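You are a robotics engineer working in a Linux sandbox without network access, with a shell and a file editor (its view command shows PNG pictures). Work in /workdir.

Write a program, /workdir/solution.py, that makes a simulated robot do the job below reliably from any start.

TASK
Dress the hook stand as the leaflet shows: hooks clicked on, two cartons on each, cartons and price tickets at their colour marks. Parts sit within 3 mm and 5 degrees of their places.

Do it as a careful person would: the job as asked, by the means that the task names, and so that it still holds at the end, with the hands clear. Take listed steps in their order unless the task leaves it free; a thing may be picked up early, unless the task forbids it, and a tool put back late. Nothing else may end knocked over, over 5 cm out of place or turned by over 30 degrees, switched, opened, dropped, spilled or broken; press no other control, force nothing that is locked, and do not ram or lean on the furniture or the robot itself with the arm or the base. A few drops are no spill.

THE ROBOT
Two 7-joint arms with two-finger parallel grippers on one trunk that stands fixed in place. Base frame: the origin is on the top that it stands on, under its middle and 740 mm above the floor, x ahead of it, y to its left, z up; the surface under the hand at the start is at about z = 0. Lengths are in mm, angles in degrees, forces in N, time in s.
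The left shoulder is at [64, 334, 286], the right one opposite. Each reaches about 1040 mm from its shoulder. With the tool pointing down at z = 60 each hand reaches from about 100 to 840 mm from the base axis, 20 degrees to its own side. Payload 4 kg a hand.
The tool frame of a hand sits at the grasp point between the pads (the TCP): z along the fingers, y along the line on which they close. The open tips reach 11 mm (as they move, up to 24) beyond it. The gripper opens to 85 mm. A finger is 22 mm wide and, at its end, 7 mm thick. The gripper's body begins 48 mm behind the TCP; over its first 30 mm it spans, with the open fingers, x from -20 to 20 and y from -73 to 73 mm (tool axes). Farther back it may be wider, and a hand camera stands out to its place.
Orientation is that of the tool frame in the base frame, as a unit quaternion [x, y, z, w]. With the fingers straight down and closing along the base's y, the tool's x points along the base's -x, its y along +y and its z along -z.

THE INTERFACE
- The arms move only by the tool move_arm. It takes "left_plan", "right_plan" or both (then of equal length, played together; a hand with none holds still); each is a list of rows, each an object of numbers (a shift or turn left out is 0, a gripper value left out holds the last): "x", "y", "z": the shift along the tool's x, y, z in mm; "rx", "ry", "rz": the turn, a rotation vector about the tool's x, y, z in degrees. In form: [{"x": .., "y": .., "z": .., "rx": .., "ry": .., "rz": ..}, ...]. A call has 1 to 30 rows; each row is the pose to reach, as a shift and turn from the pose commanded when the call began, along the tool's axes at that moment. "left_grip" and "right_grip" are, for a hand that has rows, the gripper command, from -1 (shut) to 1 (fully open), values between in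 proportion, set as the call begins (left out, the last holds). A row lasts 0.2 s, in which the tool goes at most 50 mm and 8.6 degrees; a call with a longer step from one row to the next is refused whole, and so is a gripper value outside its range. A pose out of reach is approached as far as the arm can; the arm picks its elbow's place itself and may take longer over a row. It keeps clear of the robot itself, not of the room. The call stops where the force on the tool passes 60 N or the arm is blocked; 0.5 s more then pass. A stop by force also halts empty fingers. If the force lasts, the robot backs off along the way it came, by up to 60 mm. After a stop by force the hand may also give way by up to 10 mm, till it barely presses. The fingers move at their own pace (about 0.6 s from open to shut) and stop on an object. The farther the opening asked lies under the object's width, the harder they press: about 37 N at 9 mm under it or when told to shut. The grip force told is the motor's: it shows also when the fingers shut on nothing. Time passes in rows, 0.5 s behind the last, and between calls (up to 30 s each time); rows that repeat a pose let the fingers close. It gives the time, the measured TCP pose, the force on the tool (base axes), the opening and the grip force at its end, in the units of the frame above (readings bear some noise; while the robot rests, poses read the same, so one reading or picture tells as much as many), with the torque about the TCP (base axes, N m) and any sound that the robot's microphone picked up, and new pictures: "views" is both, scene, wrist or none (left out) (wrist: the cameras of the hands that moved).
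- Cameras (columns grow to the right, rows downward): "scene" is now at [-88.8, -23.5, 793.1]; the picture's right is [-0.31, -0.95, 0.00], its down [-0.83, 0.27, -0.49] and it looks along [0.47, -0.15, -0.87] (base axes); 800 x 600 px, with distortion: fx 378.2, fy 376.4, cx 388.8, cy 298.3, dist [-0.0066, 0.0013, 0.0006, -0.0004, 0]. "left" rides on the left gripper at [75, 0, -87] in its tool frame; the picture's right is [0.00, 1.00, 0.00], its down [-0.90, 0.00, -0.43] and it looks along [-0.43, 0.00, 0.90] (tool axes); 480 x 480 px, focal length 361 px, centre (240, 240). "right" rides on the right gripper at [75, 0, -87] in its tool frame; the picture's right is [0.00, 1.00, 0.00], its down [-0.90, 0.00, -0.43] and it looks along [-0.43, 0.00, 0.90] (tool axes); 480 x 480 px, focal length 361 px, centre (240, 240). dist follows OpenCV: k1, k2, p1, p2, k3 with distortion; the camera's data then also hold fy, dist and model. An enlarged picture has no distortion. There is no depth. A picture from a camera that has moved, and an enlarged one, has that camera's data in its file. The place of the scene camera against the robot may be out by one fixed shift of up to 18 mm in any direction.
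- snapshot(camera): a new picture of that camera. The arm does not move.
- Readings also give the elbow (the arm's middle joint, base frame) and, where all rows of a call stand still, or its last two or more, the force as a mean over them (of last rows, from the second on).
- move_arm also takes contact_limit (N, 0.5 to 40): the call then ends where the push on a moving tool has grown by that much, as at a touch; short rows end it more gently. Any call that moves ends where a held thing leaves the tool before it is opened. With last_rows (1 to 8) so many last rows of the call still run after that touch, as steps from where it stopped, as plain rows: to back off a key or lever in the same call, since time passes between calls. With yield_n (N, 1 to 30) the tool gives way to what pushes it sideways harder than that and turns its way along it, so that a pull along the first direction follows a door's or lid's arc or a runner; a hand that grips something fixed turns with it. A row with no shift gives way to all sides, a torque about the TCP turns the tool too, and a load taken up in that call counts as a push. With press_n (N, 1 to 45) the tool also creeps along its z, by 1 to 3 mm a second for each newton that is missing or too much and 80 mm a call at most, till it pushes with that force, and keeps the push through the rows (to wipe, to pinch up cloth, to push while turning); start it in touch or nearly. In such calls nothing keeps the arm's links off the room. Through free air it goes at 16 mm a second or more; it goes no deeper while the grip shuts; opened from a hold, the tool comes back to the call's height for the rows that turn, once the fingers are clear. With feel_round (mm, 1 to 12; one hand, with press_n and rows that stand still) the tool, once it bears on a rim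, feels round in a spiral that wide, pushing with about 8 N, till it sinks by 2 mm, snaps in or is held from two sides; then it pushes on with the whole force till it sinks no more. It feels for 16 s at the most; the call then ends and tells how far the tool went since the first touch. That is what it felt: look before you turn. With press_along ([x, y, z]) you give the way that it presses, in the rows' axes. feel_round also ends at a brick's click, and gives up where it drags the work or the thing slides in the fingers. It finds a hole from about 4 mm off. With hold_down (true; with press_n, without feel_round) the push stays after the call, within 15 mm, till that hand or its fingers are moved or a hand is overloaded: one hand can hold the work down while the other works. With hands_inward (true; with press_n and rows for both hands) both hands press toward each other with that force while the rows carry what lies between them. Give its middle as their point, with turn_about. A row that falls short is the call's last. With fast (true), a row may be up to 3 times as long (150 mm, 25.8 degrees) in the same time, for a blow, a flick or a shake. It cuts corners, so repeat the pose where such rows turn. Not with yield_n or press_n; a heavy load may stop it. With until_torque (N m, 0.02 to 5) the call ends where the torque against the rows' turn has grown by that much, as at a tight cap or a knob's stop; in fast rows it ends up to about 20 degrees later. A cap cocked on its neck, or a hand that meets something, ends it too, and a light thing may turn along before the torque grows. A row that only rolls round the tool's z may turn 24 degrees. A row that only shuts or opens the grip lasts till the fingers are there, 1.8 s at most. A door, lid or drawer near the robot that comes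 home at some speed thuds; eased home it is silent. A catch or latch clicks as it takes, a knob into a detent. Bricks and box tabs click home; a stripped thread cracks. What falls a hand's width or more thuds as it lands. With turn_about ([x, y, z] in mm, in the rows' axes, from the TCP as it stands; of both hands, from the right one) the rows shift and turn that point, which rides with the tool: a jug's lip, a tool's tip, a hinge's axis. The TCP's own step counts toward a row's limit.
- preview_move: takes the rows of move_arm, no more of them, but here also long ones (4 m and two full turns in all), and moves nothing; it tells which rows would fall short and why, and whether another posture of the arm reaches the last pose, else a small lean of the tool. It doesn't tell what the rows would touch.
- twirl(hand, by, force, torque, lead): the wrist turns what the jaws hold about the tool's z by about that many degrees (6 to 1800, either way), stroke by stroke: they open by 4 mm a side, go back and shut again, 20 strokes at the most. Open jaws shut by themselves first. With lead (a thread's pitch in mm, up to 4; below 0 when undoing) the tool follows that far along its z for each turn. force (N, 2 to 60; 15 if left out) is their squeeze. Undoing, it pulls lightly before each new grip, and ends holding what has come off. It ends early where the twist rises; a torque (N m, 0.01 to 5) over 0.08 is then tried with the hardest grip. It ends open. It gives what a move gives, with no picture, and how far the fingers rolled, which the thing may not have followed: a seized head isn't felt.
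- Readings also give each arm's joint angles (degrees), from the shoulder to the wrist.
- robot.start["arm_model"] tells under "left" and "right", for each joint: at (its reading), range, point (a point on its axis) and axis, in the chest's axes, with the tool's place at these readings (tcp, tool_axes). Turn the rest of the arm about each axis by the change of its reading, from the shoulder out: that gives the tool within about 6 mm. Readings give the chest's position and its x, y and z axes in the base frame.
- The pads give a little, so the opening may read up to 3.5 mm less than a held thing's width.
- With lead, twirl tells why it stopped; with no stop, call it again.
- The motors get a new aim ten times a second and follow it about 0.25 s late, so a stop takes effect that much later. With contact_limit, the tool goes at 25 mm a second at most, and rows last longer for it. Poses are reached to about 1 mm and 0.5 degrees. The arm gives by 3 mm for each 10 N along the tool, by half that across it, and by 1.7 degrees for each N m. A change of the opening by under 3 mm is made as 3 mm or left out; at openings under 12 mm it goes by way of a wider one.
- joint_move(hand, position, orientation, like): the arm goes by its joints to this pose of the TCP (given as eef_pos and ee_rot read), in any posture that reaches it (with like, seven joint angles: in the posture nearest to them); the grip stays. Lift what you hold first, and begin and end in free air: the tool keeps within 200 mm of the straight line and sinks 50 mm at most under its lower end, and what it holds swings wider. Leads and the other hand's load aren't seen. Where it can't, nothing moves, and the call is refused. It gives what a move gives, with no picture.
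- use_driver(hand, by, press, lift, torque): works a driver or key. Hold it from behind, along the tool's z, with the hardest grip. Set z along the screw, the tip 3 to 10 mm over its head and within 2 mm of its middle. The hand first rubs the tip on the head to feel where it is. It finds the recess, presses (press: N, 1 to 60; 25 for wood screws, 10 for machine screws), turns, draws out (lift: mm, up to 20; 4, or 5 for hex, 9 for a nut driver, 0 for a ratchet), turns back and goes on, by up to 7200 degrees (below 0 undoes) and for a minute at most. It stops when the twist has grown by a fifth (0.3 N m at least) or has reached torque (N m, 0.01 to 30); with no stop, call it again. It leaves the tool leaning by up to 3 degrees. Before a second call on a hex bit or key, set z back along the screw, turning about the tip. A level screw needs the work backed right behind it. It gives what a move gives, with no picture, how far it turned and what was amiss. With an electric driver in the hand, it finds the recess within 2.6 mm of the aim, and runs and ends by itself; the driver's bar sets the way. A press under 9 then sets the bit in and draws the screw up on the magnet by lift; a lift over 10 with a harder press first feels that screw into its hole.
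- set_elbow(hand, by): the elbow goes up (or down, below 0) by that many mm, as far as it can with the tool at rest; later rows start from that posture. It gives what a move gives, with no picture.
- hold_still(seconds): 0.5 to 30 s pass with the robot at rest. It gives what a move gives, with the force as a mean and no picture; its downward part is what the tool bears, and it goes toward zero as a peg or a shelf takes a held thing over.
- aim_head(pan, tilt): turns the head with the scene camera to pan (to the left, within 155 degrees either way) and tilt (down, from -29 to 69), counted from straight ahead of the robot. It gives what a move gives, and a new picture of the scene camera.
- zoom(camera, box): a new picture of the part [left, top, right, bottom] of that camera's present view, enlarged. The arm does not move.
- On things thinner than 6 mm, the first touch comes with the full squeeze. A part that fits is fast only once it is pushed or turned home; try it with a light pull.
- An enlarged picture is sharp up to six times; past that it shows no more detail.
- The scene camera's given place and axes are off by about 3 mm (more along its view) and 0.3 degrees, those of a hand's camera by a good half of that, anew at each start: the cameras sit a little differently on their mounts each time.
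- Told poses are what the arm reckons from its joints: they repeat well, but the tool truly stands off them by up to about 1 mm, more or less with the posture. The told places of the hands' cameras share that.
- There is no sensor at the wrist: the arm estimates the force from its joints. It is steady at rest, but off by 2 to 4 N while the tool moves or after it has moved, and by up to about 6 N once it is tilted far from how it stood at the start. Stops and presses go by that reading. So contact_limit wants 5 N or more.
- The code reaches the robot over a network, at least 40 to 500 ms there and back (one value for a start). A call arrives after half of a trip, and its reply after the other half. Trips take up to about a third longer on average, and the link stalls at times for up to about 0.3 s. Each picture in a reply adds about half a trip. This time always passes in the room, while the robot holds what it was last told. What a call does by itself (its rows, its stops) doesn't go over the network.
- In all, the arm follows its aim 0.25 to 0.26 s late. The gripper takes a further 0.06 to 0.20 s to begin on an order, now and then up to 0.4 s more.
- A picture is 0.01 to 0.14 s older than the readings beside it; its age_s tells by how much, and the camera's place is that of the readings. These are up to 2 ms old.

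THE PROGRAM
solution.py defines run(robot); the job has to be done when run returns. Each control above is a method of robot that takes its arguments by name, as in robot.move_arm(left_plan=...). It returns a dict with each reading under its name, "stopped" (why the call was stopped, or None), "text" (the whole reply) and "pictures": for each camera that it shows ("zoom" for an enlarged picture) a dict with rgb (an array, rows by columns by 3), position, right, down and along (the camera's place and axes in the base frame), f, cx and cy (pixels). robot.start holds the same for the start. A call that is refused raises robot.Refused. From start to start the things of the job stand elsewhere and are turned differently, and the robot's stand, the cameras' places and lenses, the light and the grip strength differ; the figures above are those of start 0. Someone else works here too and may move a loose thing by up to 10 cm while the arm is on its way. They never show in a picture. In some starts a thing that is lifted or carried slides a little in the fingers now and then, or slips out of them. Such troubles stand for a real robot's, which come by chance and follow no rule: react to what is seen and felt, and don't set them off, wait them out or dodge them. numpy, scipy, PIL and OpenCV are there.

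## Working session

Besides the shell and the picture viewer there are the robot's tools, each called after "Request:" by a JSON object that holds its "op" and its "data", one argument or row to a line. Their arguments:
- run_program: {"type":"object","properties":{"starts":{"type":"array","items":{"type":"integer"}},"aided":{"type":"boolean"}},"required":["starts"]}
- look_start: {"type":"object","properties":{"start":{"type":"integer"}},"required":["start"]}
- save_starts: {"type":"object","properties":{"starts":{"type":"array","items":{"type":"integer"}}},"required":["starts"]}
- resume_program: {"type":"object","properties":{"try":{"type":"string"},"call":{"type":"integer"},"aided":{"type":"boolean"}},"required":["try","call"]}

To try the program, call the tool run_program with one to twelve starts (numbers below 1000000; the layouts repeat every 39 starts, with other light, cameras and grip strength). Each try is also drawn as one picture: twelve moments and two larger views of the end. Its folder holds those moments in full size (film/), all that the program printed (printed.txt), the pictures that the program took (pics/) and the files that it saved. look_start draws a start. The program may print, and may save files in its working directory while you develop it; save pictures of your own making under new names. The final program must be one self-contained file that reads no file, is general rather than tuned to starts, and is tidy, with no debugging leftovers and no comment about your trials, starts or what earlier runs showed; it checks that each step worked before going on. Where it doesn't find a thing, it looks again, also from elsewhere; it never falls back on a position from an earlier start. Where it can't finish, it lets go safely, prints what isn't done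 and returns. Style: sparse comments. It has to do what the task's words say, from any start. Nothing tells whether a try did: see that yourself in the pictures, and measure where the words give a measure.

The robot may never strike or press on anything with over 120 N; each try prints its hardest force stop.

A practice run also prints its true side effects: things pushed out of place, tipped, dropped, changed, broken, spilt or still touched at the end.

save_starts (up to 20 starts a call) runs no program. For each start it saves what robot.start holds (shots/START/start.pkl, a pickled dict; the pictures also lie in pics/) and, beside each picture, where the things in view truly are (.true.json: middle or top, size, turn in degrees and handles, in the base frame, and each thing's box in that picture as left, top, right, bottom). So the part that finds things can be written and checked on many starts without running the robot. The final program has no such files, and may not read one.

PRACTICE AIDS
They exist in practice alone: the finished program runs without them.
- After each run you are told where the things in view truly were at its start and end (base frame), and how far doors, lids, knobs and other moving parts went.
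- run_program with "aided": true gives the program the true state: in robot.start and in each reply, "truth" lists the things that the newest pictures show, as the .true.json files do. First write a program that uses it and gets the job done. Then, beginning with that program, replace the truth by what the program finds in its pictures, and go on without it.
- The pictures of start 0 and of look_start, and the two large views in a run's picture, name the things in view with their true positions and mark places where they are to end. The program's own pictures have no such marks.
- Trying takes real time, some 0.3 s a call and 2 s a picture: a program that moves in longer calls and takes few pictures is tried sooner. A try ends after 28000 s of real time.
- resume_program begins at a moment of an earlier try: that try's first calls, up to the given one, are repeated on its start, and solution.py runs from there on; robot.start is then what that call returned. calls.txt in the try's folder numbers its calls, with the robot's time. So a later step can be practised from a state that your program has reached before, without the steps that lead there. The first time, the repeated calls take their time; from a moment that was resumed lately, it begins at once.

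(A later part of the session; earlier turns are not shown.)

```bash
cd /workdir && sed -n 430,840p src/f_work.py
```

```text
            self.shaken |= self.world.on_plate(part.last_seen, 120) and bool(self.hung())
            with contextlib.suppress(Trouble):
                if job and part.shape is job.shape and np.linalg.norm((where - self.world.stand @ job.goal)[:2, 3]) < 90:
                    self.view_of(carry(self.world.stand @ job.goal, part.shape.middle), 300, [heading(self.world.stand)], (35, 45, 25))
                    self.examine(part, job)

    def confirm(self, part, X, top, opening):
        """Measure a part from the pose `top` above its hold or, if it isn't seen well from there, from elsewhere."""
        arm, world = self.arm, self.world
        screens = Boxes(world.screens([part]))

        def shown(tool):
            view = arm.foresee(tool)
            return min(0.6, view.shows(carry(X, part.shape.hull), screens).mean()) * shows_face(view, part.shape, X)

        if shown(top) > 0.55:
            self.travel(top, opening)
        else:
            sides = math.degrees(math.atan2(*(top @ CAMERA - X)[1::-1, 3])) + np.array([0, 40, -40, 90, -90, 180])
            poses = sorted(self.viewpoints(part.middle, 330, sides, (25, 40, 10, 55)), key=shown, reverse=True)
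            if not self.go_to_any(poses[:4]):
                raise Trouble("there is no place to look from")
        if self.stand_has_moved():
            self.find_stand_again()
            raise Trouble("the stand has been moved")
        self.notice()
        if part.X is None:
            raise Trouble("the part has gone")
        result = world.measure(part, part.X, [arm.view], 3.0)
        note("  part", six(result.X), np.round(result[1:], 2), round(part.shape.differs(X, result.X), 1))
        if not is_likely(result, part.shape):
            part.forget()
            raise Trouble("the part is not as it seemed")
        part.X = result.X
        return min((part.X @ twin for twin in part.shape.twins), key=lambda Y: apart(X, Y)[1])

    def reach_for(self, plan):
        """Look at the part once more and go down to its hold; tells its pose."""
        arm, part, hold, X, descent = self.arm, plan.part, plan.hold, plan.X, plan.descent
        part.tried.append(X @ hold.tool)
        for _ in range(3):
            before, X = X, self.confirm(part, X, descent.way[-1], descent.opening)
            shift, planner = part.shape.differs(before, X), self.planner(part)
            descent = planner.taking(part.shape, X, hold) if hold.width else planner.pressing(X, hold)
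            if descent.ease < 0.3:
                raise Trouble("there is no room for the hand")
            if shift < 10:
                break
        else:
            raise Trouble("the part doesn't stay in its place")
        tool, *way, top = descent.way
        if max(apart(arm.tool, top)) > 15:
            self.travel(top, descent.opening)
        elif abs(descent.opening - arm.gap) > 3 or shift > 3:
            arm.go(top, opening=descent.opening)
        self.trail = [top]
        for M in way[::-1] + [tool] * (hold.width > 0):
            if arm.go(toward(arm.aim, M, 25), M, touch=8) and apart(arm.tool, M)[0] > 2:
                part.forget()
                raise Trouble("the hand met something")
            self.trail.append(M)
        return X

    def take(self, plan):
        arm, part, hold = self.arm, plan.part, plan.hold
        self.reach_for(plan)
        tool, opening = self.trail.pop(), arm.gap
        arm.fingers(hold.width - CARTON_SQUEEZE if part.shape is CARTON else 0.0)
        if part.shape is TICKET and arm.gap > hold.width + 0.4:
            arm.fingers(arm.gap + 6)
            arm.fingers(0.0)
        note("  gap", arm.gap, arm.read("finger_force"), np.round(apart(arm.tool, tool), 1))
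        if not arm.holding() or abs(arm.gap - hold.width) > 4:
            arm.fingers(opening)
            part.forget()
            raise Trouble("the grip missed")
        self.load, self.in_hand, self.glimpse, part.on_stand, part.job = part, inv(hold.tool), None, None, None

    def drag(self, plan):
        arm, part, hold = self.arm, plan.part, plan.hold
        X = self.reach_for(plan)
        goal = plan.spot @ inv(plan.X) @ X
        if not arm.go(raised(X @ hold.tool, 2), raised(X @ hold.tool, -5), touch=6) or (arm.tool - X @ hold.tool)[2, 3] > 4:
            part.forget()
            raise Trouble("the finger tips did not come to bear on the part")
        note("  bear", six(inv(X @ hold.tool) @ arm.tool), arm.read("force"))
        arm.wipe(goal @ inv(X) @ arm.aim, 8)
        note("  drawn", arm.read("force"), six(inv(goal @ hold.tool) @ arm.tool), arm.reply["text"][:300])
        part.X, part.on_stand, part.spread = goal, None, LEANING
        self.trail = (self.planner(part).pressing(goal, hold).way or [None, *self.trail[::-1]])[:0:-1]
        self.retrace()
        part.forget()

    def unhang(self, plan):
        arm, job, x = self.arm, self.job_at(plan.part), plan.part.on_stand[0, 3]
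        self.take(plan)
        arm.go(arm.aim, look=True)
        self.sight_load(SLIDES[:1])
        self.trail = [self.planner().gate(job, inv(self.in_hand))]
        if arm.go(self.bring(raised(hanging(x, job.goal[1, 3]), 3.5)), self.bring(job.near), touch=6):
            self.trail = []
            part = self.let_go(job)
            self.withdraw(45, 35)
            self.examine(part, job)
            raise Trouble("the carton won't come off")
        self.retrace()
        self.put_aside(job)

    def lift(self):
        arm = self.arm
        if arm.go(toward(arm.aim, self.trail[-1], 14), touch=14):
            arm.fingers(arm.gap + 10)
            self.load = None
            raise Trouble("the part is stuck")
        self.trail[0] = raised(self.trail[0], max(0.0, LAYER + 30 - lowest(self.trail[0], self.balls())))
        arm.go(*self.trail[::-1], step=30, look=True)
        self.trail = []
        self.sight_load()

    def lies_as_before(self):
        """Whether the print on the part in the hand is where the camera saw it last."""
        if self.arm.gap < 1.2:
            raise Trouble("the part has left the fingers")
        if self.glimpse is None or self.load.shape is HOOK:
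            return False
        return same_print(self.glimpse[0], self.arm.view, self.load.shape.drawn.at(self.glimpse[1])[0])

    def sight_load(self, slides=SLIDES):
        """Measure how the part lies in the fingers."""
        arm, part, view, still = self.arm, self.load, self.arm.view, self.lies_as_before()
        tool, squeeze = view.camera @ inv(arm.mount), np.eye(4)
        pads, before = tool @ pose(z=tip_reach(arm.gap) - 6), tool @ self.in_hand
        round_it = {"blocks": Boxes(self.world.screens([part])), "alike": self.world.alike(part)}
        closing = np.abs(self.in_hand[1, :3]).argmax()
        spread, reach = np.array([4, 4, 4, *[3 if part.shape is TICKET and closing else 0.7] * 3]), 4.0
        spread[[closing, closing + 3]] = 1.5, 6
        if still:
            spread, reach = np.minimum(spread, 0.3), 2.0
        if part.shape is CARTON:
            squeeze[closing, closing] = min(1.0, arm.gap / (2 * CARTON.solid.halves[0, closing]))
        fits = []
        for sink, pitch in slides[:1] if still else slides:
            X = raised(pads @ pose(pitch=pitch) @ inv(pads) @ before, -sink)
            fits.append(fit(part.shape, part.paint, X @ squeeze, [view], spread, reach, frame(pads[:3, 3], X[:3, :3]), **round_it))
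            if fits[-1].support > 0.85 and fits[-1].fill > 0.5 and fits[-1].seen > 45:
                break
        best = max(fits, key=lambda result: merit(result) + 0.08 * (result is fits[0]) - 5 / (result.seen + 1))
        X = best.X @ inv(squeeze)
        note("  load", still, six(inv(before) @ X), np.round(best[1:], 2), len(fits))
        if not is_likely(best, part.shape):
            self.glimpse = None
            raise Trouble("the part can't be made out in the hand")
        part.X, self.in_hand, self.glimpse = X, inv(tool) @ X, (view, X)

    def hold(self):
        return Hold(inv(self.in_hand), round(self.arm.gap), 0.0)

    def bring(self, on_stand):
        return self.world.stand @ on_stand @ inv(self.in_hand)

    def check_hold(self, job):
        if self.planner().fitting(job, self.hold()) < 1:
            raise Trouble("the part can't be fitted as it is held")

    def approach(self, job):
        """Bring the part before its place, and line it up by the camera."""
        self.travel(self.planner().gate(job, inv(self.in_hand)))
        self.sight_load()
        if not self.sight_stand(7.0):
            self.find_stand_again()
            raise Trouble("the stand has been moved")
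        self.notice()
        self.check_hold(job)
        self.work(self.bring(job.near), step=25, look=True)
        self.line_up(job.near)

    def line_up(self, on_stand):
        """Close to the stand: see that the part hasn't slid, and correct its pose."""
        for _ in range(4):
            if self.load.shape is HOOK:
                self.sight_load()
            elif not self.lies_as_before():
                before = self.in_hand
                self.sight_load(SLIDES[:1])
                if self.load.shape.differs(before, self.in_hand) > 2.5:
                    raise Trouble("the part has slid")
            self.load.X = self.arm.tool @ self.in_hand
            if not self.sight_stand():
                raise Trouble("the stand is not where it was")
            error = self.load.shape.differs(self.load.X, self.world.stand @ on_stand)
            note("  line up", six(inv(self.world.stand @ on_stand) @ self.load.X), round(error, 1))
            if error < 2.5:
                return
            if self.arm.go(self.bring(on_stand), touch=6, look=True):
                raise Trouble("the part met something")
        raise Trouble("the part won't line up")

    def let_go(self, job):
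        part = self.load
        self.arm.fingers(self.arm.gap + RELEASE[part.shape] + (part.shape is CARTON))
        part.X, part.on_stand = self.world.stand @ job.goal, job.goal
        self.load, self.trail = None, []
        return part

    def clip_on(self, job, nudge):
        arm, shift = self.arm, pose(0.6 * nudge)
        if self.work(self.bring(raised(job.near @ shift, -2)), self.bring(raised(job.goal @ shift, HOOK_LET_GO)), touch=7):
            raise Trouble("the hook caught on the rail")
        part = self.let_go(job)
        arm.go(raised(arm.aim, 45), step=15)
        self.press_home(part, job)

    def press_home(self, part, job):
        """Push the clip down with shut fingers until it clicks."""
        arm, world = self.arm, self.world
        arm.go(raised(world.stand @ job.goal @ PRESSER, 25), opening=0, look=True)
        self.examine(part, job)
        if part.X is None or HOOK.differs(part.on_stand, job.goal) > 9:
            raise Trouble("the hook doesn't sit on the rail")
        presser = world.stand @ job.goal @ PRESSER
        arm.heard.pop("snap", None)
        for force in (24, 34):
            self.work(raised(presser, 6), raised(presser, -force / 2), touch=force)
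            note("  press", six(inv(presser) @ arm.tool), arm.read("force"), list(arm.heard))
            self.retrace()
            self.presses[job.name] += HOOK.differs(part.on_stand, job.goal) < 2.5
            if "snap" in arm.heard or self.presses[job.name] > 3:
                part.job, part.on_stand, part.X = job, job.goal, world.stand @ job.goal
                return arm.go(raised(presser, 50), opening=60)
        raise Trouble("the hook did not click")

    def hang(self, job, nudge):
        shift = pose(z=nudge)
        if self.work(self.bring(job.near @ shift @ pose(-2)), self.bring(self.threaded(job) @ shift), touch=6, look=True):
            raise Trouble("the carton caught on the hook")
        self.settle(job)

    @staticmethod
    def threaded(job):
        """Let go, a carton swings forward a little, as it bears on the sloping wire."""
        return job.goal @ pose(-SWING, 0, 3.5)

    def settle(self, job):
        arm, threaded = self.arm, self.threaded(job)
        self.line_up(threaded)
        arm.go(self.bring(threaded), self.bring(raised(threaded, -3.7)), step=2)
        part = self.let_go(job)
        self.withdraw(45, 35)
        self.accept(part, job)

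    def slot_in(self, job, nudge):
        """Lower the ticket; where it meets the slot's rim, try a little farther back and forward."""
        arm = self.arm
        self.trail.append(arm.aim)
        for shift in (-0.8, -1.6, 0.0, -2.4, 0.8):
            goal = job.goal @ pose(shift, yaw=2 * nudge)
            arm.go(self.bring(raised(goal, 13)), self.bring(raised(goal, -0.5)), touch=10)
            height = (inv(self.world.stand @ job.goal) @ arm.tool @ self.in_hand)[2, 3]
            note("  slot", shift, round(height, 1), arm.read("force"))
            if height < 3:
                break
            arm.go(raised(arm.aim, 5))
        else:
            raise Trouble("the ticket caught on its slot")
        part = self.let_go(job)
        self.withdraw(30, 70)
        self.accept(part, job)

    def withdraw(self, back, up):
        clear = self.arm.aim @ pose(z=-back)
        self.trail = [raised(clear, up), clear]
        self.arm.go(clear, raised(clear, up), step=15, look=True)
        self.trail = []

    def set_down(self, spot):
        arm, part = self.arm, self.load
        self.travel(hover(spot @ inv(self.in_hand), self.balls(), 30))
        self.sight_load()
        self.notice()
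        tool = spot @ inv(self.in_hand)
        if self.planner().taking(part.shape, raised(spot, 8), self.hold(), extras=(14,)).ease < 1:
            raise Trouble("there is no room to set the part down")
        self.work(raised(tool, arm.aim[2, 3] - tool[2, 3] - 15), raised(tool, 15), step=20)
        arm.go(raised(tool, -0.3), touch=6)
        self.release(spot)

    def release(self, X):
        arm, part = self.arm, self.load
        arm.fingers(min(arm.gap + 14, FULL_GAP))
        part.X, part.spread, self.load = X, RESTING, None
        arm.go(raised(arm.aim, 35), step=10)
        arm.go(self.trail[0], look=True)
        self.trail = []
        self.notice()

    def put_aside(self, job):
        """Set the held part down on a free place: properly if it can be made out, else by touch."""
        part = self.load
        spots = self.planner().free_spots(self.arm.tool[:3, 3])
        ways = [functools.partial(self.park, spots, onward, rest) for onward in (job, None) for rest in part.shape.rests]
        for way in ways + [functools.partial(self.lay_down, cell) for cell in (*spots[:4], None)]:
            try:
                way()
            except Trouble as trouble:
                note("aside", trouble)
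                self.back_out(job)
            if not self.load:
                return
        raise Trouble("there is nowhere to set the part down")

    def park(self, spots, job, rest):
        job = job if job and job.shape is self.load.shape else None
        spot = self.planner().parking(self.load, self.hold(), rest, spots, job)
        if spot is not None:
            self.set_down(spot)

    def lay_down(self, cell):
        """Lower the part until it touches, at this place or else where the hand is."""
        arm, part = self.arm, self.load
        if cell is not None:
            self.travel(moved(arm.tool, cell + (0, 0, 220) - arm.tool[:3, 3]))
        if self.world.depth_on_top(arm.tool[:3, 3]) < 50:
            raise Trouble("the hand is not over the top")
        self.work(raised(arm.aim, -lowest(arm.aim, hand_balls(arm.gap))), touch=6)
        self.release(arm.tool @ self.in_hand)
        part.forget()

    def examine(self, part, job, views=None):
        """Measure a part at or near its place on the stand; if it isn't there, it counts as lost."""
        world, y = self.world, job.goal[1, 3]
        part.X = world.stand @ job.goal
        if views is None:
            self.sight_stand()
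        starts = {HOOK: [job.goal @ pose(0, 0, z, pitch=pitch) for z in (8, 14, 20) for pitch in (0, 15)],
                  CARTON: [hanging(x, y) @ pose(yaw=yaw) for yaw in (0, 22, -22) for x in range(14, int(HOOK_TIP), 6)],
                  TICKET: [job.goal @ pose(0, 0, z, roll=roll) for z in (0, 4, 9) for roll in (0, 8, -8)]}[part.shape]
        taken = [other.X for other in world.known([part]) if other.on_stand is not None and other.shape is part.shape]
        fits = []
        settled = job.goal @ SWUNG if part.shape is CARTON else job.goal
        for start, spread in [(settled, SETTLED[part.shape]), *((start, LOOSE) for start in starts)]:
            fits.append(world.measure(part, world.stand @ start, views or [self.arm.view], 3.5, spread))
            if any(part.shape.differs(other, fits[-1].X) < 19 for other in taken):
                fits.pop()
            elif fits[-1].support > 0.8 and fits[-1].fill > 0.5:
                break
        best = max(fits, key=lambda result: merit(result) + 0.08 * (result is fits[0]), default=Fit(None, 0.0, 0, 0.0))
        note("  examine", job.name, None if best.X is None else six(inv(world.stand @ job.goal) @ best.X), np.round(best[1:], 2), len(fits))
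        if not is_likely(best, part.shape) or best is not fits[0] and best.support < 0.65 or not world.can_be(part.shape, best.X):
            part.forget()
        else:
            part.X, part.on_stand, part.spread = best.X, inv(world.stand) @ best.X, LOOSE

    def accept(self, part, job, views=None):
        """Count the job as done if the part sits right (a ticket can't sit too low). A measure from one picture,
        or of a half hidden carton, is trusted less."""
        self.examine(part, job, views)
        part.job = None
        if part.X is not None:
            sunk = max(0.0, (job.goal - part.on_stand)[2, 3]) if part.shape is TICKET else 0.0
            distance, angle = apart(raised(part.on_stand, sunk), job.goal, part.shape.middle)
            note("  off", np.round(carry(part.on_stand, part.shape.middle) - carry(job.goal, part.shape.middle), 1), round(angle, 1))
            hidden = part.shape is CARTON and self.hung(part.on_stand[1, 3], 30)[0] is not part
            if max(distance / 2.6, angle / 4.3) < (2 if not views else 1.5 if hidden else 1):
                part.job = job

    def look_over(self, ys, distance):
        """Three views of the stand from the front, aimed at these places along it."""
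        views = []
        for y, side, slant in zip(ys, (-25, 0, 25), (50, 20, 50)):
            S = self.world.stand
            with contextlib.suppress(Trouble):
                self.use(self.nearer)
                views.append(self.view_of(carry(S, (60, y, 90)), distance, heading(S) + np.array([side, 0]), (slant, 35, 20)))
                if not self.sight_stand(5.0):
                    self.find_stand_again()
                    views = [self.arm.view]
                self.notice()
        return views

    def inspect(self):
        """Measure the cartons and tickets; those that don't sit right, also at a closer look, are to be done again."""
        done, self.shaken = [(part, part.job) for part in self.world.parts if part.job and part.shape is not HOOK], False
        for ys, distance in [((-100, 0, 100), 370), *(((y, y, y), 300) for y in STATIONS)]:
            doubted = [(part, job) for part, job in done if distance > 300 or not part.job and job.goal[1, 3] == ys[0]]
            views = self.look_over(ys, distance) if doubted else []
            for part, job in doubted if views else ():
                self.accept(part, job, views)


def run(robot):
    try:
        dresser = Dresser(robot)
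    except (Trouble, robot.Refused) as trouble:
        print(f"Nothing is done: {trouble}.")
        return
    try:
        dresser.dress()
    except Trouble as trouble:
        print(f"Stopped: {trouble}.")
    finally:
        dresser.stand_clear()
    undone = [job.name for job in dresser.left()] if dresser.jobs else ["all of it"]
    print(f"Not done: {', '.join(undone)}." if undone else "The stand is dressed.")
```

```bash
cd /workdir && cat src/b_sight.py
```

```text
# ---------------------------------------------------------------- seeing

# Each paint's wedge in log-chroma, counted from the table's colour: direction, where it begins, narrowness.
HUES = {"red": (2, 0.18, 1.2), "green": (-150, 0.14, 0.75), "blue": (122, 0.36, 1.2), "yellow": (-80, 0.28, 1.2)}
GAMMA = 2.2
PRINT_STROKE = 4.0
FAINT_EDGE = 0.02
NOTHING = Boxes([])
CORNERS = np.array(list(itertools.product((-1, 1), repeat=3)), float)
FRAMEWORK = np.array([p for p in itertools.product(np.linspace(-1, 1, 9), repeat=3) if np.sort(np.abs(p))[1] == 1])
Fit = namedtuple("Fit", "X support seen fill")


def ramp(value, low, high):
    return np.clip((value - low) / (high - low), 0, 1)


def camera_of(picture):
    axes = np.stack([picture["right"], picture["down"], picture["along"]], 1)
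    return frame(picture["position"], Rotation.from_matrix(axes).as_matrix())


def twist(d):
    return frame(d[:3], Rotation.from_rotvec(d[3:6], degrees=True).as_matrix())


def doubled(v):
    """Directions with their angles doubled, so that their sense doesn't count."""
    return np.stack([v[..., 0] ** 2 - v[..., 1] ** 2, 2 * v[..., 0] * v[..., 1]], -1)


def sample(image, uv):
    flat = (uv.reshape(len(uv), -1, 2) - 0.5).astype(np.float32)
    return cv2.remap(image, flat, None, cv2.INTER_LINEAR).reshape(uv.shape[:-1] + image.shape[2:])


class View:
    """A picture with its camera's pose, the paints in it and the hand that hides part of it."""

    def __init__(self, picture, camera, balance=None, hand=np.zeros((0, 4))):
        self.picture, self.camera, self.hand = picture, camera, hand
        self.focal = np.array([picture["f"], picture.get("fy", picture["f"])], float)
        self.centre = np.array([picture["cx"], picture["cy"]], float)
        self.rgb = picture["rgb"].astype(np.float32)
        if picture.get("dist") is not None:
            K = np.array([[self.focal[0], 0, self.centre[0]], [0, self.focal[1], self.centre[1]], [0, 0, 1]])
            self.rgb = cv2.undistort(self.rgb, K, np.array(picture["dist"], float))
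        self.size = np.array(self.rgb.shape[1::-1])
        r, g, b = cv2.split(np.log(cv2.GaussianBlur(self.rgb, (0, 0), 0.8) + 4))
        tones = np.dstack([r - g, b - g, g])
        self.balance = self.table_tone(tones) if balance is None else balance
        self.u, self.v, self.light = cv2.split(tones - self.balance)
        self.paints = {}

    def packed(self):
        """A way to get this view back that takes little memory."""
        return functools.partial(View, self.picture, self.camera, self.balance, self.hand)

    def table_tone(self, tones):
        """The commonest tone on the top round the robot."""
        rows, columns = np.mgrid[0:self.size[1]:4, 0:self.size[0]:4].reshape(2, -1)
        x, y, _ = self.ground(np.stack([columns, rows], 1)).T
        tones = tones[rows, columns]
        tones = tones[(np.abs(x - 150) < 300) & (np.abs(y) < 800) & (tones[:, 2] > math.log(60))]
        counts, us, vs = np.histogram2d(tones[:, 0], tones[:, 1], bins=100, range=[[-1, 1], [-1, 1]])
        i, j = np.unravel_index(cv2.GaussianBlur(counts, (0, 0), 1).argmax(), counts.shape)
        near = np.hypot(tones[:, 0] - us[i] - 0.01, tones[:, 1] - vs[j] - 0.01) < 0.05
        return np.median(tones[near], axis=0)

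    def toward(self, angle):
        c, s = math.cos(math.radians(angle)), math.sin(math.radians(angle))
        return self.u * c + self.v * s, np.abs(self.v * c - self.u * s)

    def paint(self, name):
        if name not in self.paints:
            if name in HUES:
                direction, start, narrowness = HUES[name]
                along, across = self.toward(direction)
                share = ramp(along - narrowness * across, start - 0.1, start + 0.06)
            elif name == "stand":
                share = 1 - self.paint("table")
            elif name == "wood":
                share = ramp(np.abs(self.u - 0.19), 0.14, 0.1) * ramp(np.abs(self.v + 0.17), 0.2, 0.15) * ramp(self.light, -0.1, -0.3)
            else:
                along, across = self.toward(112)
                if name == "table":
                    share = ramp(along, 0.08, 0.04) * ramp(along, -0.24, -0.16) * ramp(across, 0.09, 0.05)
                else:
                    share = ramp(along, 0.04, 0.09) * ramp(along, 0.4, 0.3) * ramp(across, 0.13, 0.08)
                share = share * ramp(self.light, -1.5, -1.1)
            self.paints[name] = share.astype(np.float32)
        return self.paints[name]

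    def body(self, paint):
        """What may be a thing of this paint; at a glancing angle blue looks grey."""
        return np.maximum(self.paint(paint), 0.7 * self.paint("metal")) if paint == "blue" else self.paint(paint)

    def grain(self):
        """Which way the picture's edges run. Bright metal takes on any colour, so it is known by this."""
        image = cv2.GaussianBlur(np.log(self.rgb + 25), (0, 0), 0.7)
        du, dv = (cv2.Sobel(image, cv2.CV_32F, *order, scale=1 / 8) for order in ((1, 0), (0, 1)))
        field = doubled(np.stack([dv, -du], -1)).mean(2)
        return field / (np.linalg.norm(field, axis=2, keepdims=True) + FAINT_EDGE ** 2)

    def fine(self):
        """Fine structure, such as wire; a plain edge between two faces doesn't count."""
        image = cv2.GaussianBlur(np.log(self.rgb + 25), (0, 0), 0.7)
        depth = (cv2.morphologyEx(image, cv2.MORPH_CLOSE, disc(3)) - cv2.morphologyEx(image, cv2.MORPH_OPEN, disc(3))).max(2)
        return np.float32(ramp(depth - 2 * np.median(depth), 0.02, 0.09))

    def fingers(self):
        image = np.zeros(self.light.shape, np.uint8)
        for (u, v), depth, radius in zip(*self.project(self.hand[:, :3]), self.hand[:, 3]):
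            if depth > 20:
                cv2.circle(image, (round(u), round(v)), round(self.focal[0] * (radius + 2.5) / depth), 1, -1)
        return image

    @property
    def eye(self):
        return self.camera[:3, 3]

    @property
    def scale(self):
        """Pixels per mm on the table in the middle of the picture."""
        return self.focal[0] / np.linalg.norm(self.ground(self.centre) - self.eye)

    def project(self, points):
        local = (points - self.eye) @ self.camera[:3, :3]
        depth = np.maximum(local[..., 2], 1.0)
        return self.centre + self.focal * local[..., :2] / depth[..., None], depth

    def ground(self, uv, z=0.0):
        flat = (uv - self.centre) / self.focal
        ray = flat @ self.camera[:3, :2].T + self.camera[:3, 2]
        return self.eye + ray * ((z - self.eye[2]) / np.minimum(ray[..., 2:], -1e-3))

    def shows(self, points, blocks=NOTHING, border=6):
        """Which points lie in the picture with neither the hand nor a block before them."""
        uv, depth = self.project(points)
        ok = np.all((uv > border) & (uv < self.size - border), axis=1) & (depth > 20)
        ok[ok] = ~blocks.crossed(self.eye, points[ok], 0.995, -0.4)
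        way, balls = points[ok] - self.eye, self.hand[:, :3] - self.eye
        nearest = np.clip(balls @ unit(way).T, 0, np.linalg.norm(way, axis=1))
        miss = (balls ** 2).sum(1)[:, None] - 2 * nearest * (balls @ unit(way).T) + nearest ** 2
        ok[ok] = ~(miss < (self.hand[:, 3:] + 0.6) ** 2).any(0)
        return ok

    def outline(self, boxes):
        """Polygons in the picture that together cover these boxes."""
        projected = (self.project(carry(F, FRAMEWORK * half)) for F, half in boxes)
        return [cv2.convexHull(np.float32(uv[depth > 20]))[:, 0] for uv, depth in projected if (depth > 20).sum() > 2]

    def depths(self, blocks):
        """For each pixel, the least depth at which a block stands in or next to it."""
        rows, columns = np.mgrid[2:self.size[1]:4, 2:self.size[0]:4]
        flat = (np.stack([columns.ravel(), rows.ravel()], 1) - self.centre) / self.focal
        depth = blocks.entry(self.eye, carry(self.camera, np.column_stack([flat, np.ones(len(flat))])), 1.0)
        depth = cv2.erode(np.float32(depth.clip(0, 5000)).reshape(rows.shape), disc(1))
        return cv2.resize(depth, tuple(self.size), interpolation=cv2.INTER_NEAREST)

    def mask(self, polygons, corner=(0, 0), size=None, grow=0):
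        image = np.zeros(tuple((self.size if size is None else size)[::-1]), np.uint8)
        for polygon in polygons:
            cv2.fillPoly(image, [np.int32(np.clip(polygon - corner - 0.5, -9000, 9000) * 16)], 1, shift=4)
        return cv2.dilate(image, np.ones((2 * grow + 1,) * 2))

    def contour(self, shape, X, blocks=None):
        """Points on the shape's edges that face the camera (with `blocks`: and aren't hidden), the way across
        each edge, and whether it is a crease."""
        eye = carry(inv(X), self.eye)
        sight = unit(shape.points - eye)
        facing = [(face * sight).sum(1) < -0.04 for face in (shape.face_a, shape.face_b)]
        aside = unit(np.cross(shape.along, sight))
        corner, crease = shape.face_a + shape.face_b, facing[0] & facing[1]
        aside *= np.sign(shape.side + (corner * aside).sum(1))[:, None]
        keep = (facing[0] | facing[1] | (shape.side != 0)) & (np.abs((shape.along * sight).sum(1)) < 0.95)
        keep[keep] = ~shape.drawn.crossed(eye, shape.points[keep], 0.997, -0.3)
        if blocks is not None:
            keep[keep] = self.shows(carry(X, shape.points[keep]), blocks)
        points = shape.points + shape.radius[:, None] * (np.where(crease[:, None], unit(corner), aside) - corner)
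        P, along = carry(X, points[keep]), shape.along[keep] @ X[:3, :3].T
        uv = self.project(P)[0]
        return P, aside[keep] @ X[:3, :3].T, crease[keep], uv, unit(self.project(P + along)[0] - uv)

    def edges(self, shape, X, paint, reach, blocks, alike=NOTHING):
        """For each visible point on the shape's edges, the picture's edges within `reach` mm across it.
        Outer edges are those with neither the shape itself nor a thing of like paint behind them."""
        P, aside, crease, uv, tangent = self.contour(shape, X, blocks)
        if len(P) < 4:
            return None
        outer = ~crease & ~Boxes(shape.drawn.at(X)).crossed(self.eye, P + 1.2 * aside, 9.0)
        backed = alike.crossed(self.eye, P + 2 * aside, 9.0)
        normal = tangent[:, ::-1] * (-1, 1)
        scale = ((self.project(P + aside)[0] - uv) * normal).sum(1)
        normal, scale = normal * np.sign(scale)[:, None], np.abs(scale)
        n = math.ceil(2 * (reach * np.median(scale) + 1)) + 5
        steps = np.arange(-n, n + 1) / 2
        taps = uv[:, None] + steps[:, None] * normal[:, None]
        colour = sum(sample(self.rgb, taps + t * tangent[:, None]) for t in (-1.3, 0, 1.3)) / 3
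        colour = colour.mean((1, 2), keepdims=True).clip(20) ** (1 - GAMMA) * colour ** GAMMA / GAMMA
        slope = np.sqrt(((colour[:, 6:-2] - colour[:, 2:-6]) ** 2).mean(2))
        table = sample(self.paint("table"), taps)
        onto_table = table[:, 8:] * (1 - table[:, :-8])
        if paint in HUES:
            own, body = sample(self.paint(paint), taps), sample(self.body(paint), taps)
            tint = sample(self.toward(HUES[paint][0])[0], taps).clip(0.01)
            fades = np.maximum(1 - own[:, 8:], ramp(tint[:, 8:] / tint[:, :-8], 0.75, 0.45))
            leaves = np.max([own[:, :-8] * fades, body[:, :-8] - body[:, 8:], 0.7 * onto_table], axis=0)
            lettering = sample(self.paint(paint), taps + (PRINT_STROKE * scale[:, None] * normal)[:, None])[:, 4:-4]
            leaves *= 1 - 0.8 * lettering * ~backed[:, None]
            within = 0.5 * body[:, :-8] * body[:, 8:]
            gate = np.maximum(leaves * outer[:, None], within * (backed | ~outer)[:, None])
        else:
            gate = np.where(outer[:, None], 0.5 * (1 - table[:, :-8] * table[:, 8:] * 0.6 + onto_table), 0.5)
            outer |= paint == "stand"
        left, middle, right = slope[:, :-2], slope[:, 1:-1], slope[:, 2:]
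        strength = ((middle > left) & (middle >= right)) * ramp(middle, 3, 7) * middle / (middle + 10) * gate[:, 1:-1]
        offset = steps[5:-5] + 0.25 * np.clip((right - left) / np.maximum(2 * middle - left - right, 1e-3), -1, 1)
        best = np.argsort(-strength, axis=1)[:, :5]
        offset, strength = (np.take_along_axis(a, best, 1) for a in (offset, strength))
        return P, aside, offset / scale[:, None], strength, np.hypot(0.35 / scale, 0.25 + 0.5 * crease), outer & ~backed

    def fill(self, shape, X, paint, blocks):
        """Own paint less bare table over the shape's visible faces; for metal, how well the edges run along its own."""
        if paint == "metal":
            *_, uv, tangent = self.contour(shape, X, blocks)
            return (sample(self.grain, uv) * doubled(tangent)).sum(1) if len(uv) else np.zeros(0)
        points = carry(X, shape.inner)
        points = points[self.shows(points, blocks)]
        if not len(points):
            return np.zeros(0)
        uv = self.project(points)[0]
        return sample(self.body(paint), uv) - sample(self.paint("table"), uv)


def levers(F, points, ways):
    """How far the points go along their ways for each mm and degree of a twist in the frame F."""
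    return np.hstack([ways @ F[:3, :3], np.radians(np.cross(points - F[:3, 3], ways) @ F[:3, :3])])


def fit(shape, paint, X, views, spread, reach=5.0, about=None, blocks=NOTHING, alike=NOTHING, mount=None):
    """The pose near X (within `spread`, as a twist in the frame `about`) that lays the shape's edges on
    those in the views. With `mount`, the spread of the camera's seat, the views' cameras are set right too."""
    F = pose(*carry(X, shape.middle), heading(X)) if about is None else about
    prior = 1 / np.array([*spread, *(mount or ())], float) ** 2
    total, start, cameras = np.zeros(len(prior)), X, [view.camera for view in views]
    while True:
        found = [(view, view.edges(shape, X, paint, max(reach, 2.0), blocks, alike)) for view in views]
        found = [(view, e) for view, e in found if e is not None]
        if not found:
            return Fit(X, 0.0, 0, 0.0)
        offset, strength, noise, outer = (np.concatenate([e[i] for _, e in found]) for i in range(2, 6))
        if reach < 0.6:
            break
        J = np.vstack([np.hstack([levers(F, *e[:2])] + [-levers(view.camera, *e[:2])] * bool(mount))
                       for view, e in found])
        share = min(1.0, 40 * len(found) / len(J))
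        step = np.zeros(len(prior))
        for width in (0.8, 0.7, 0.6, 0.5, 0.45):
            sigma = np.hypot(width * reach, noise)
            pull = strength * np.exp(-0.5 * ((offset - (J @ step)[:, None]) / sigma[:, None]) ** 2)
            mass = pull.sum(1)
            weight = share * mass / (mass + 0.25) / np.hypot(0.25 * reach, noise) ** 2
            target = (pull * offset).sum(1) / (mass + 1e-9)
            step = np.linalg.solve(J.T @ (J * weight[:, None]) + np.diag(prior), J.T @ (weight * target) - prior * total)
        total += step
        X = F @ twist(total) @ inv(F) @ start
        if mount:
            for view, camera in zip(views, cameras):
                view.camera = camera @ twist(total[6:])
        reach *= 0.55
    met = ((strength > 0.2) & (np.abs(offset) < 0.4 + 2 * noise[:, None])).any(1)
    fill = np.concatenate([view.fill(shape, X, paint, blocks) for view, _ in found])
    return Fit(X, met[outer].sum() / max(outer.sum(), 8), int(outer.sum()), fill.mean() if len(fill) else 0.0)


def paint_stencil(shape, X, view, slack):
    """The silhouette and, counting against, a ring round it; with the place of its corner in the picture."""
    polygons = view.outline(shape.drawn.at(X))
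    corners = np.vstack(polygons)
    low = np.floor(corners.min(0)).astype(int) - 3 * slack - 1
    inside = view.mask(polygons, low, np.ceil(corners.max(0)).astype(int) + 3 * slack + 2 - low)
    ring = cv2.dilate(inside, disc(3 * slack)) - cv2.dilate(inside, disc(slack))
    return np.dstack([inside / max(inside.sum(), 1), ring / -max(float(ring.sum()), 1)]), low


def grain_stencil(shape, X, view, _):
    *_, uv, tangent = view.contour(shape, X)
    low, pixels = uv.min(0).astype(int), uv.astype(int)
    stencil = np.zeros((*(pixels.max(0) - low + 1)[::-1], 2))
    np.add.at(stencil, tuple((pixels - low).T[::-1]), doubled(tangent) / len(uv))
    return stencil, low


def disc(radius):
    return cv2.getStructuringElement(cv2.MORPH_ELLIPSE, (2 * radius + 1,) * 2)


def match(shape, paint, view, poses, radius, hidden=0.0, count=3):
    """Slide each pose's stencil over the picture, up to `radius` mm each way; the best poses first."""
    scale = view.focal[0] / view.project(carry(poses[0], shape.middle))[1]
    slack, span = max(1, round(2.2 * scale)), int(radius * scale) + 1
    if paint == "metal":
        make, evidence = grain_stencil, cv2.GaussianBlur(view.grain * np.atleast_3d(np.float32(1 - hidden)), (0, 0), 0.8 * scale)
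    else:
        body = (view.body(paint) - view.paint("table")) * (1 - hidden)
        make = paint_stencil
        evidence = np.dstack([0.3 * body + 0.7 * cv2.dilate(body, disc(slack)), view.paint(paint) * (1 - hidden)])
    results = []
    for X in poses:
        if view.project(carry(X, shape.hull))[1].min() < 80:
            continue
        stencil, low = make(shape, X, view, slack)
        window = cv2.warpAffine(evidence, np.float32([[1, 0, span - low[0]], [0, 1, span - low[1]]]),
                                tuple(n + 2 * span for n in stencil.shape[1::-1]), flags=cv2.INTER_NEAREST)
        _, score, _, at = cv2.minMaxLoc(cv2.matchTemplate(window, stencil.astype(np.float32), cv2.TM_CCORR))
        middle = carry(X, shape.middle)
        results.append((score, moved(X, view.ground(view.project(middle)[0] + at - span, middle[2]) - middle)))
    best = []
    for score, X in sorted(results, key=lambda r: -r[0]):
        if len(best) < count and all(shape.differs(X, other) > 14 for _, other in best):
            best.append((score, X))
    return best


def merit(result):
    return result.support + 0.5 * min(result.fill, 0.7)


def same_print(old, new, face):
    """Whether the print on this box lies on the same pixels in both views."""
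    inside = cv2.erode(old.mask(old.outline([face])), np.ones((13, 13))) > 0
    if inside.sum() < 300:
        return False
    a, b = (np.log(view.rgb.mean(2) + 10) for view in (old, new))
    a, b = (cv2.GaussianBlur(image, (0, 0), 1) - cv2.GaussianBlur(image, (0, 0), 4) for image in (a, b))
    likeness = {shift: np.corrcoef(a[inside], np.roll(b, shift, (0, 1))[inside])[0, 1]
                for shift in itertools.product((0, -1, 1, -3, 3), repeat=2)}
    return max(likeness, key=likeness.get) == (0, 0) and likeness[0, 0] > 0.4


def right_way_up(view, X, blocks):
    """A ticket's pose, turned so that the blank strip, or else the hidden one, is at its foot."""
    face = math.copysign(1.5, carry(inv(X), view.eye)[0])
    strips = (carry(X, list(itertools.product([face], range(-20, 21), range(z, z + 8)))) for z in (4, 27))
    foot, head = (sample(view.rgb, view.project(strip)[0]).mean(1).std() * (view.shows(strip, blocks).mean() > 0.4)
                  for strip in strips)
    return X @ pose(z=38, roll=180) if foot > head else X


CUBE = 3.0
CUBES = np.stack(np.mgrid[-40:41, -40:41, 0:75], -1) * CUBE


def nestle(shape, cloud, corner, centre, count=5):
    """The poses, in any turn, in which the shape takes up most of a cloud of cubes round its centre."""
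    chance, middle = np.random.default_rng(0), shape.hull.mean(0)

    def scores(turns, places, field):
        points = (shape.hull - middle) @ np.swapaxes(turns.as_matrix(), 1, 2) + places[:, None]
        return ndimage.map_coordinates(field, ((points - corner) / CUBE).T, order=1, cval=-1.0).mean(0)

    turns = Rotation.from_quat(chance.normal(size=(6000, 4)))
    places = centre + chance.normal(0, 8, (6000, 3))
    fields = {size: ndimage.gaussian_filter(ndimage.maximum_filter(cloud, size), size / 3) for size in (1, 3, 5)}
    kept = np.argsort(-scores(turns, places, fields[5]))[:50]
    for size, step in [(5, 10), (5, 7), (3, 7), (3, 5), (3, 4), (3, 3), (1, 3), (1, 2), (1, 2), (1, 1.5), (1, 1)]:
        kept = np.repeat(kept, 40)
        change = chance.normal(0, step, (len(kept), 6)) * (np.arange(len(kept)) % 40 > 0)[:, None]
        turns, places = Rotation.from_rotvec(1.5 * change[:, 3:], degrees=True) * turns[kept], places[kept] + change[:, :3] / 2
        score = scores(turns, places, fields[size])
        kept = score.reshape(-1, 40).argmax(1) + np.arange(0, len(kept), 40)
    best = []
    for i in sorted(kept, key=lambda i: -score[i]):
        X = frame(places[i], turns[i].as_matrix()) @ frame(-middle)
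        if len(best) < count and all(shape.differs(X, other) > 9 for _, other in best):
            best.append((score[i], X))
    return best
```

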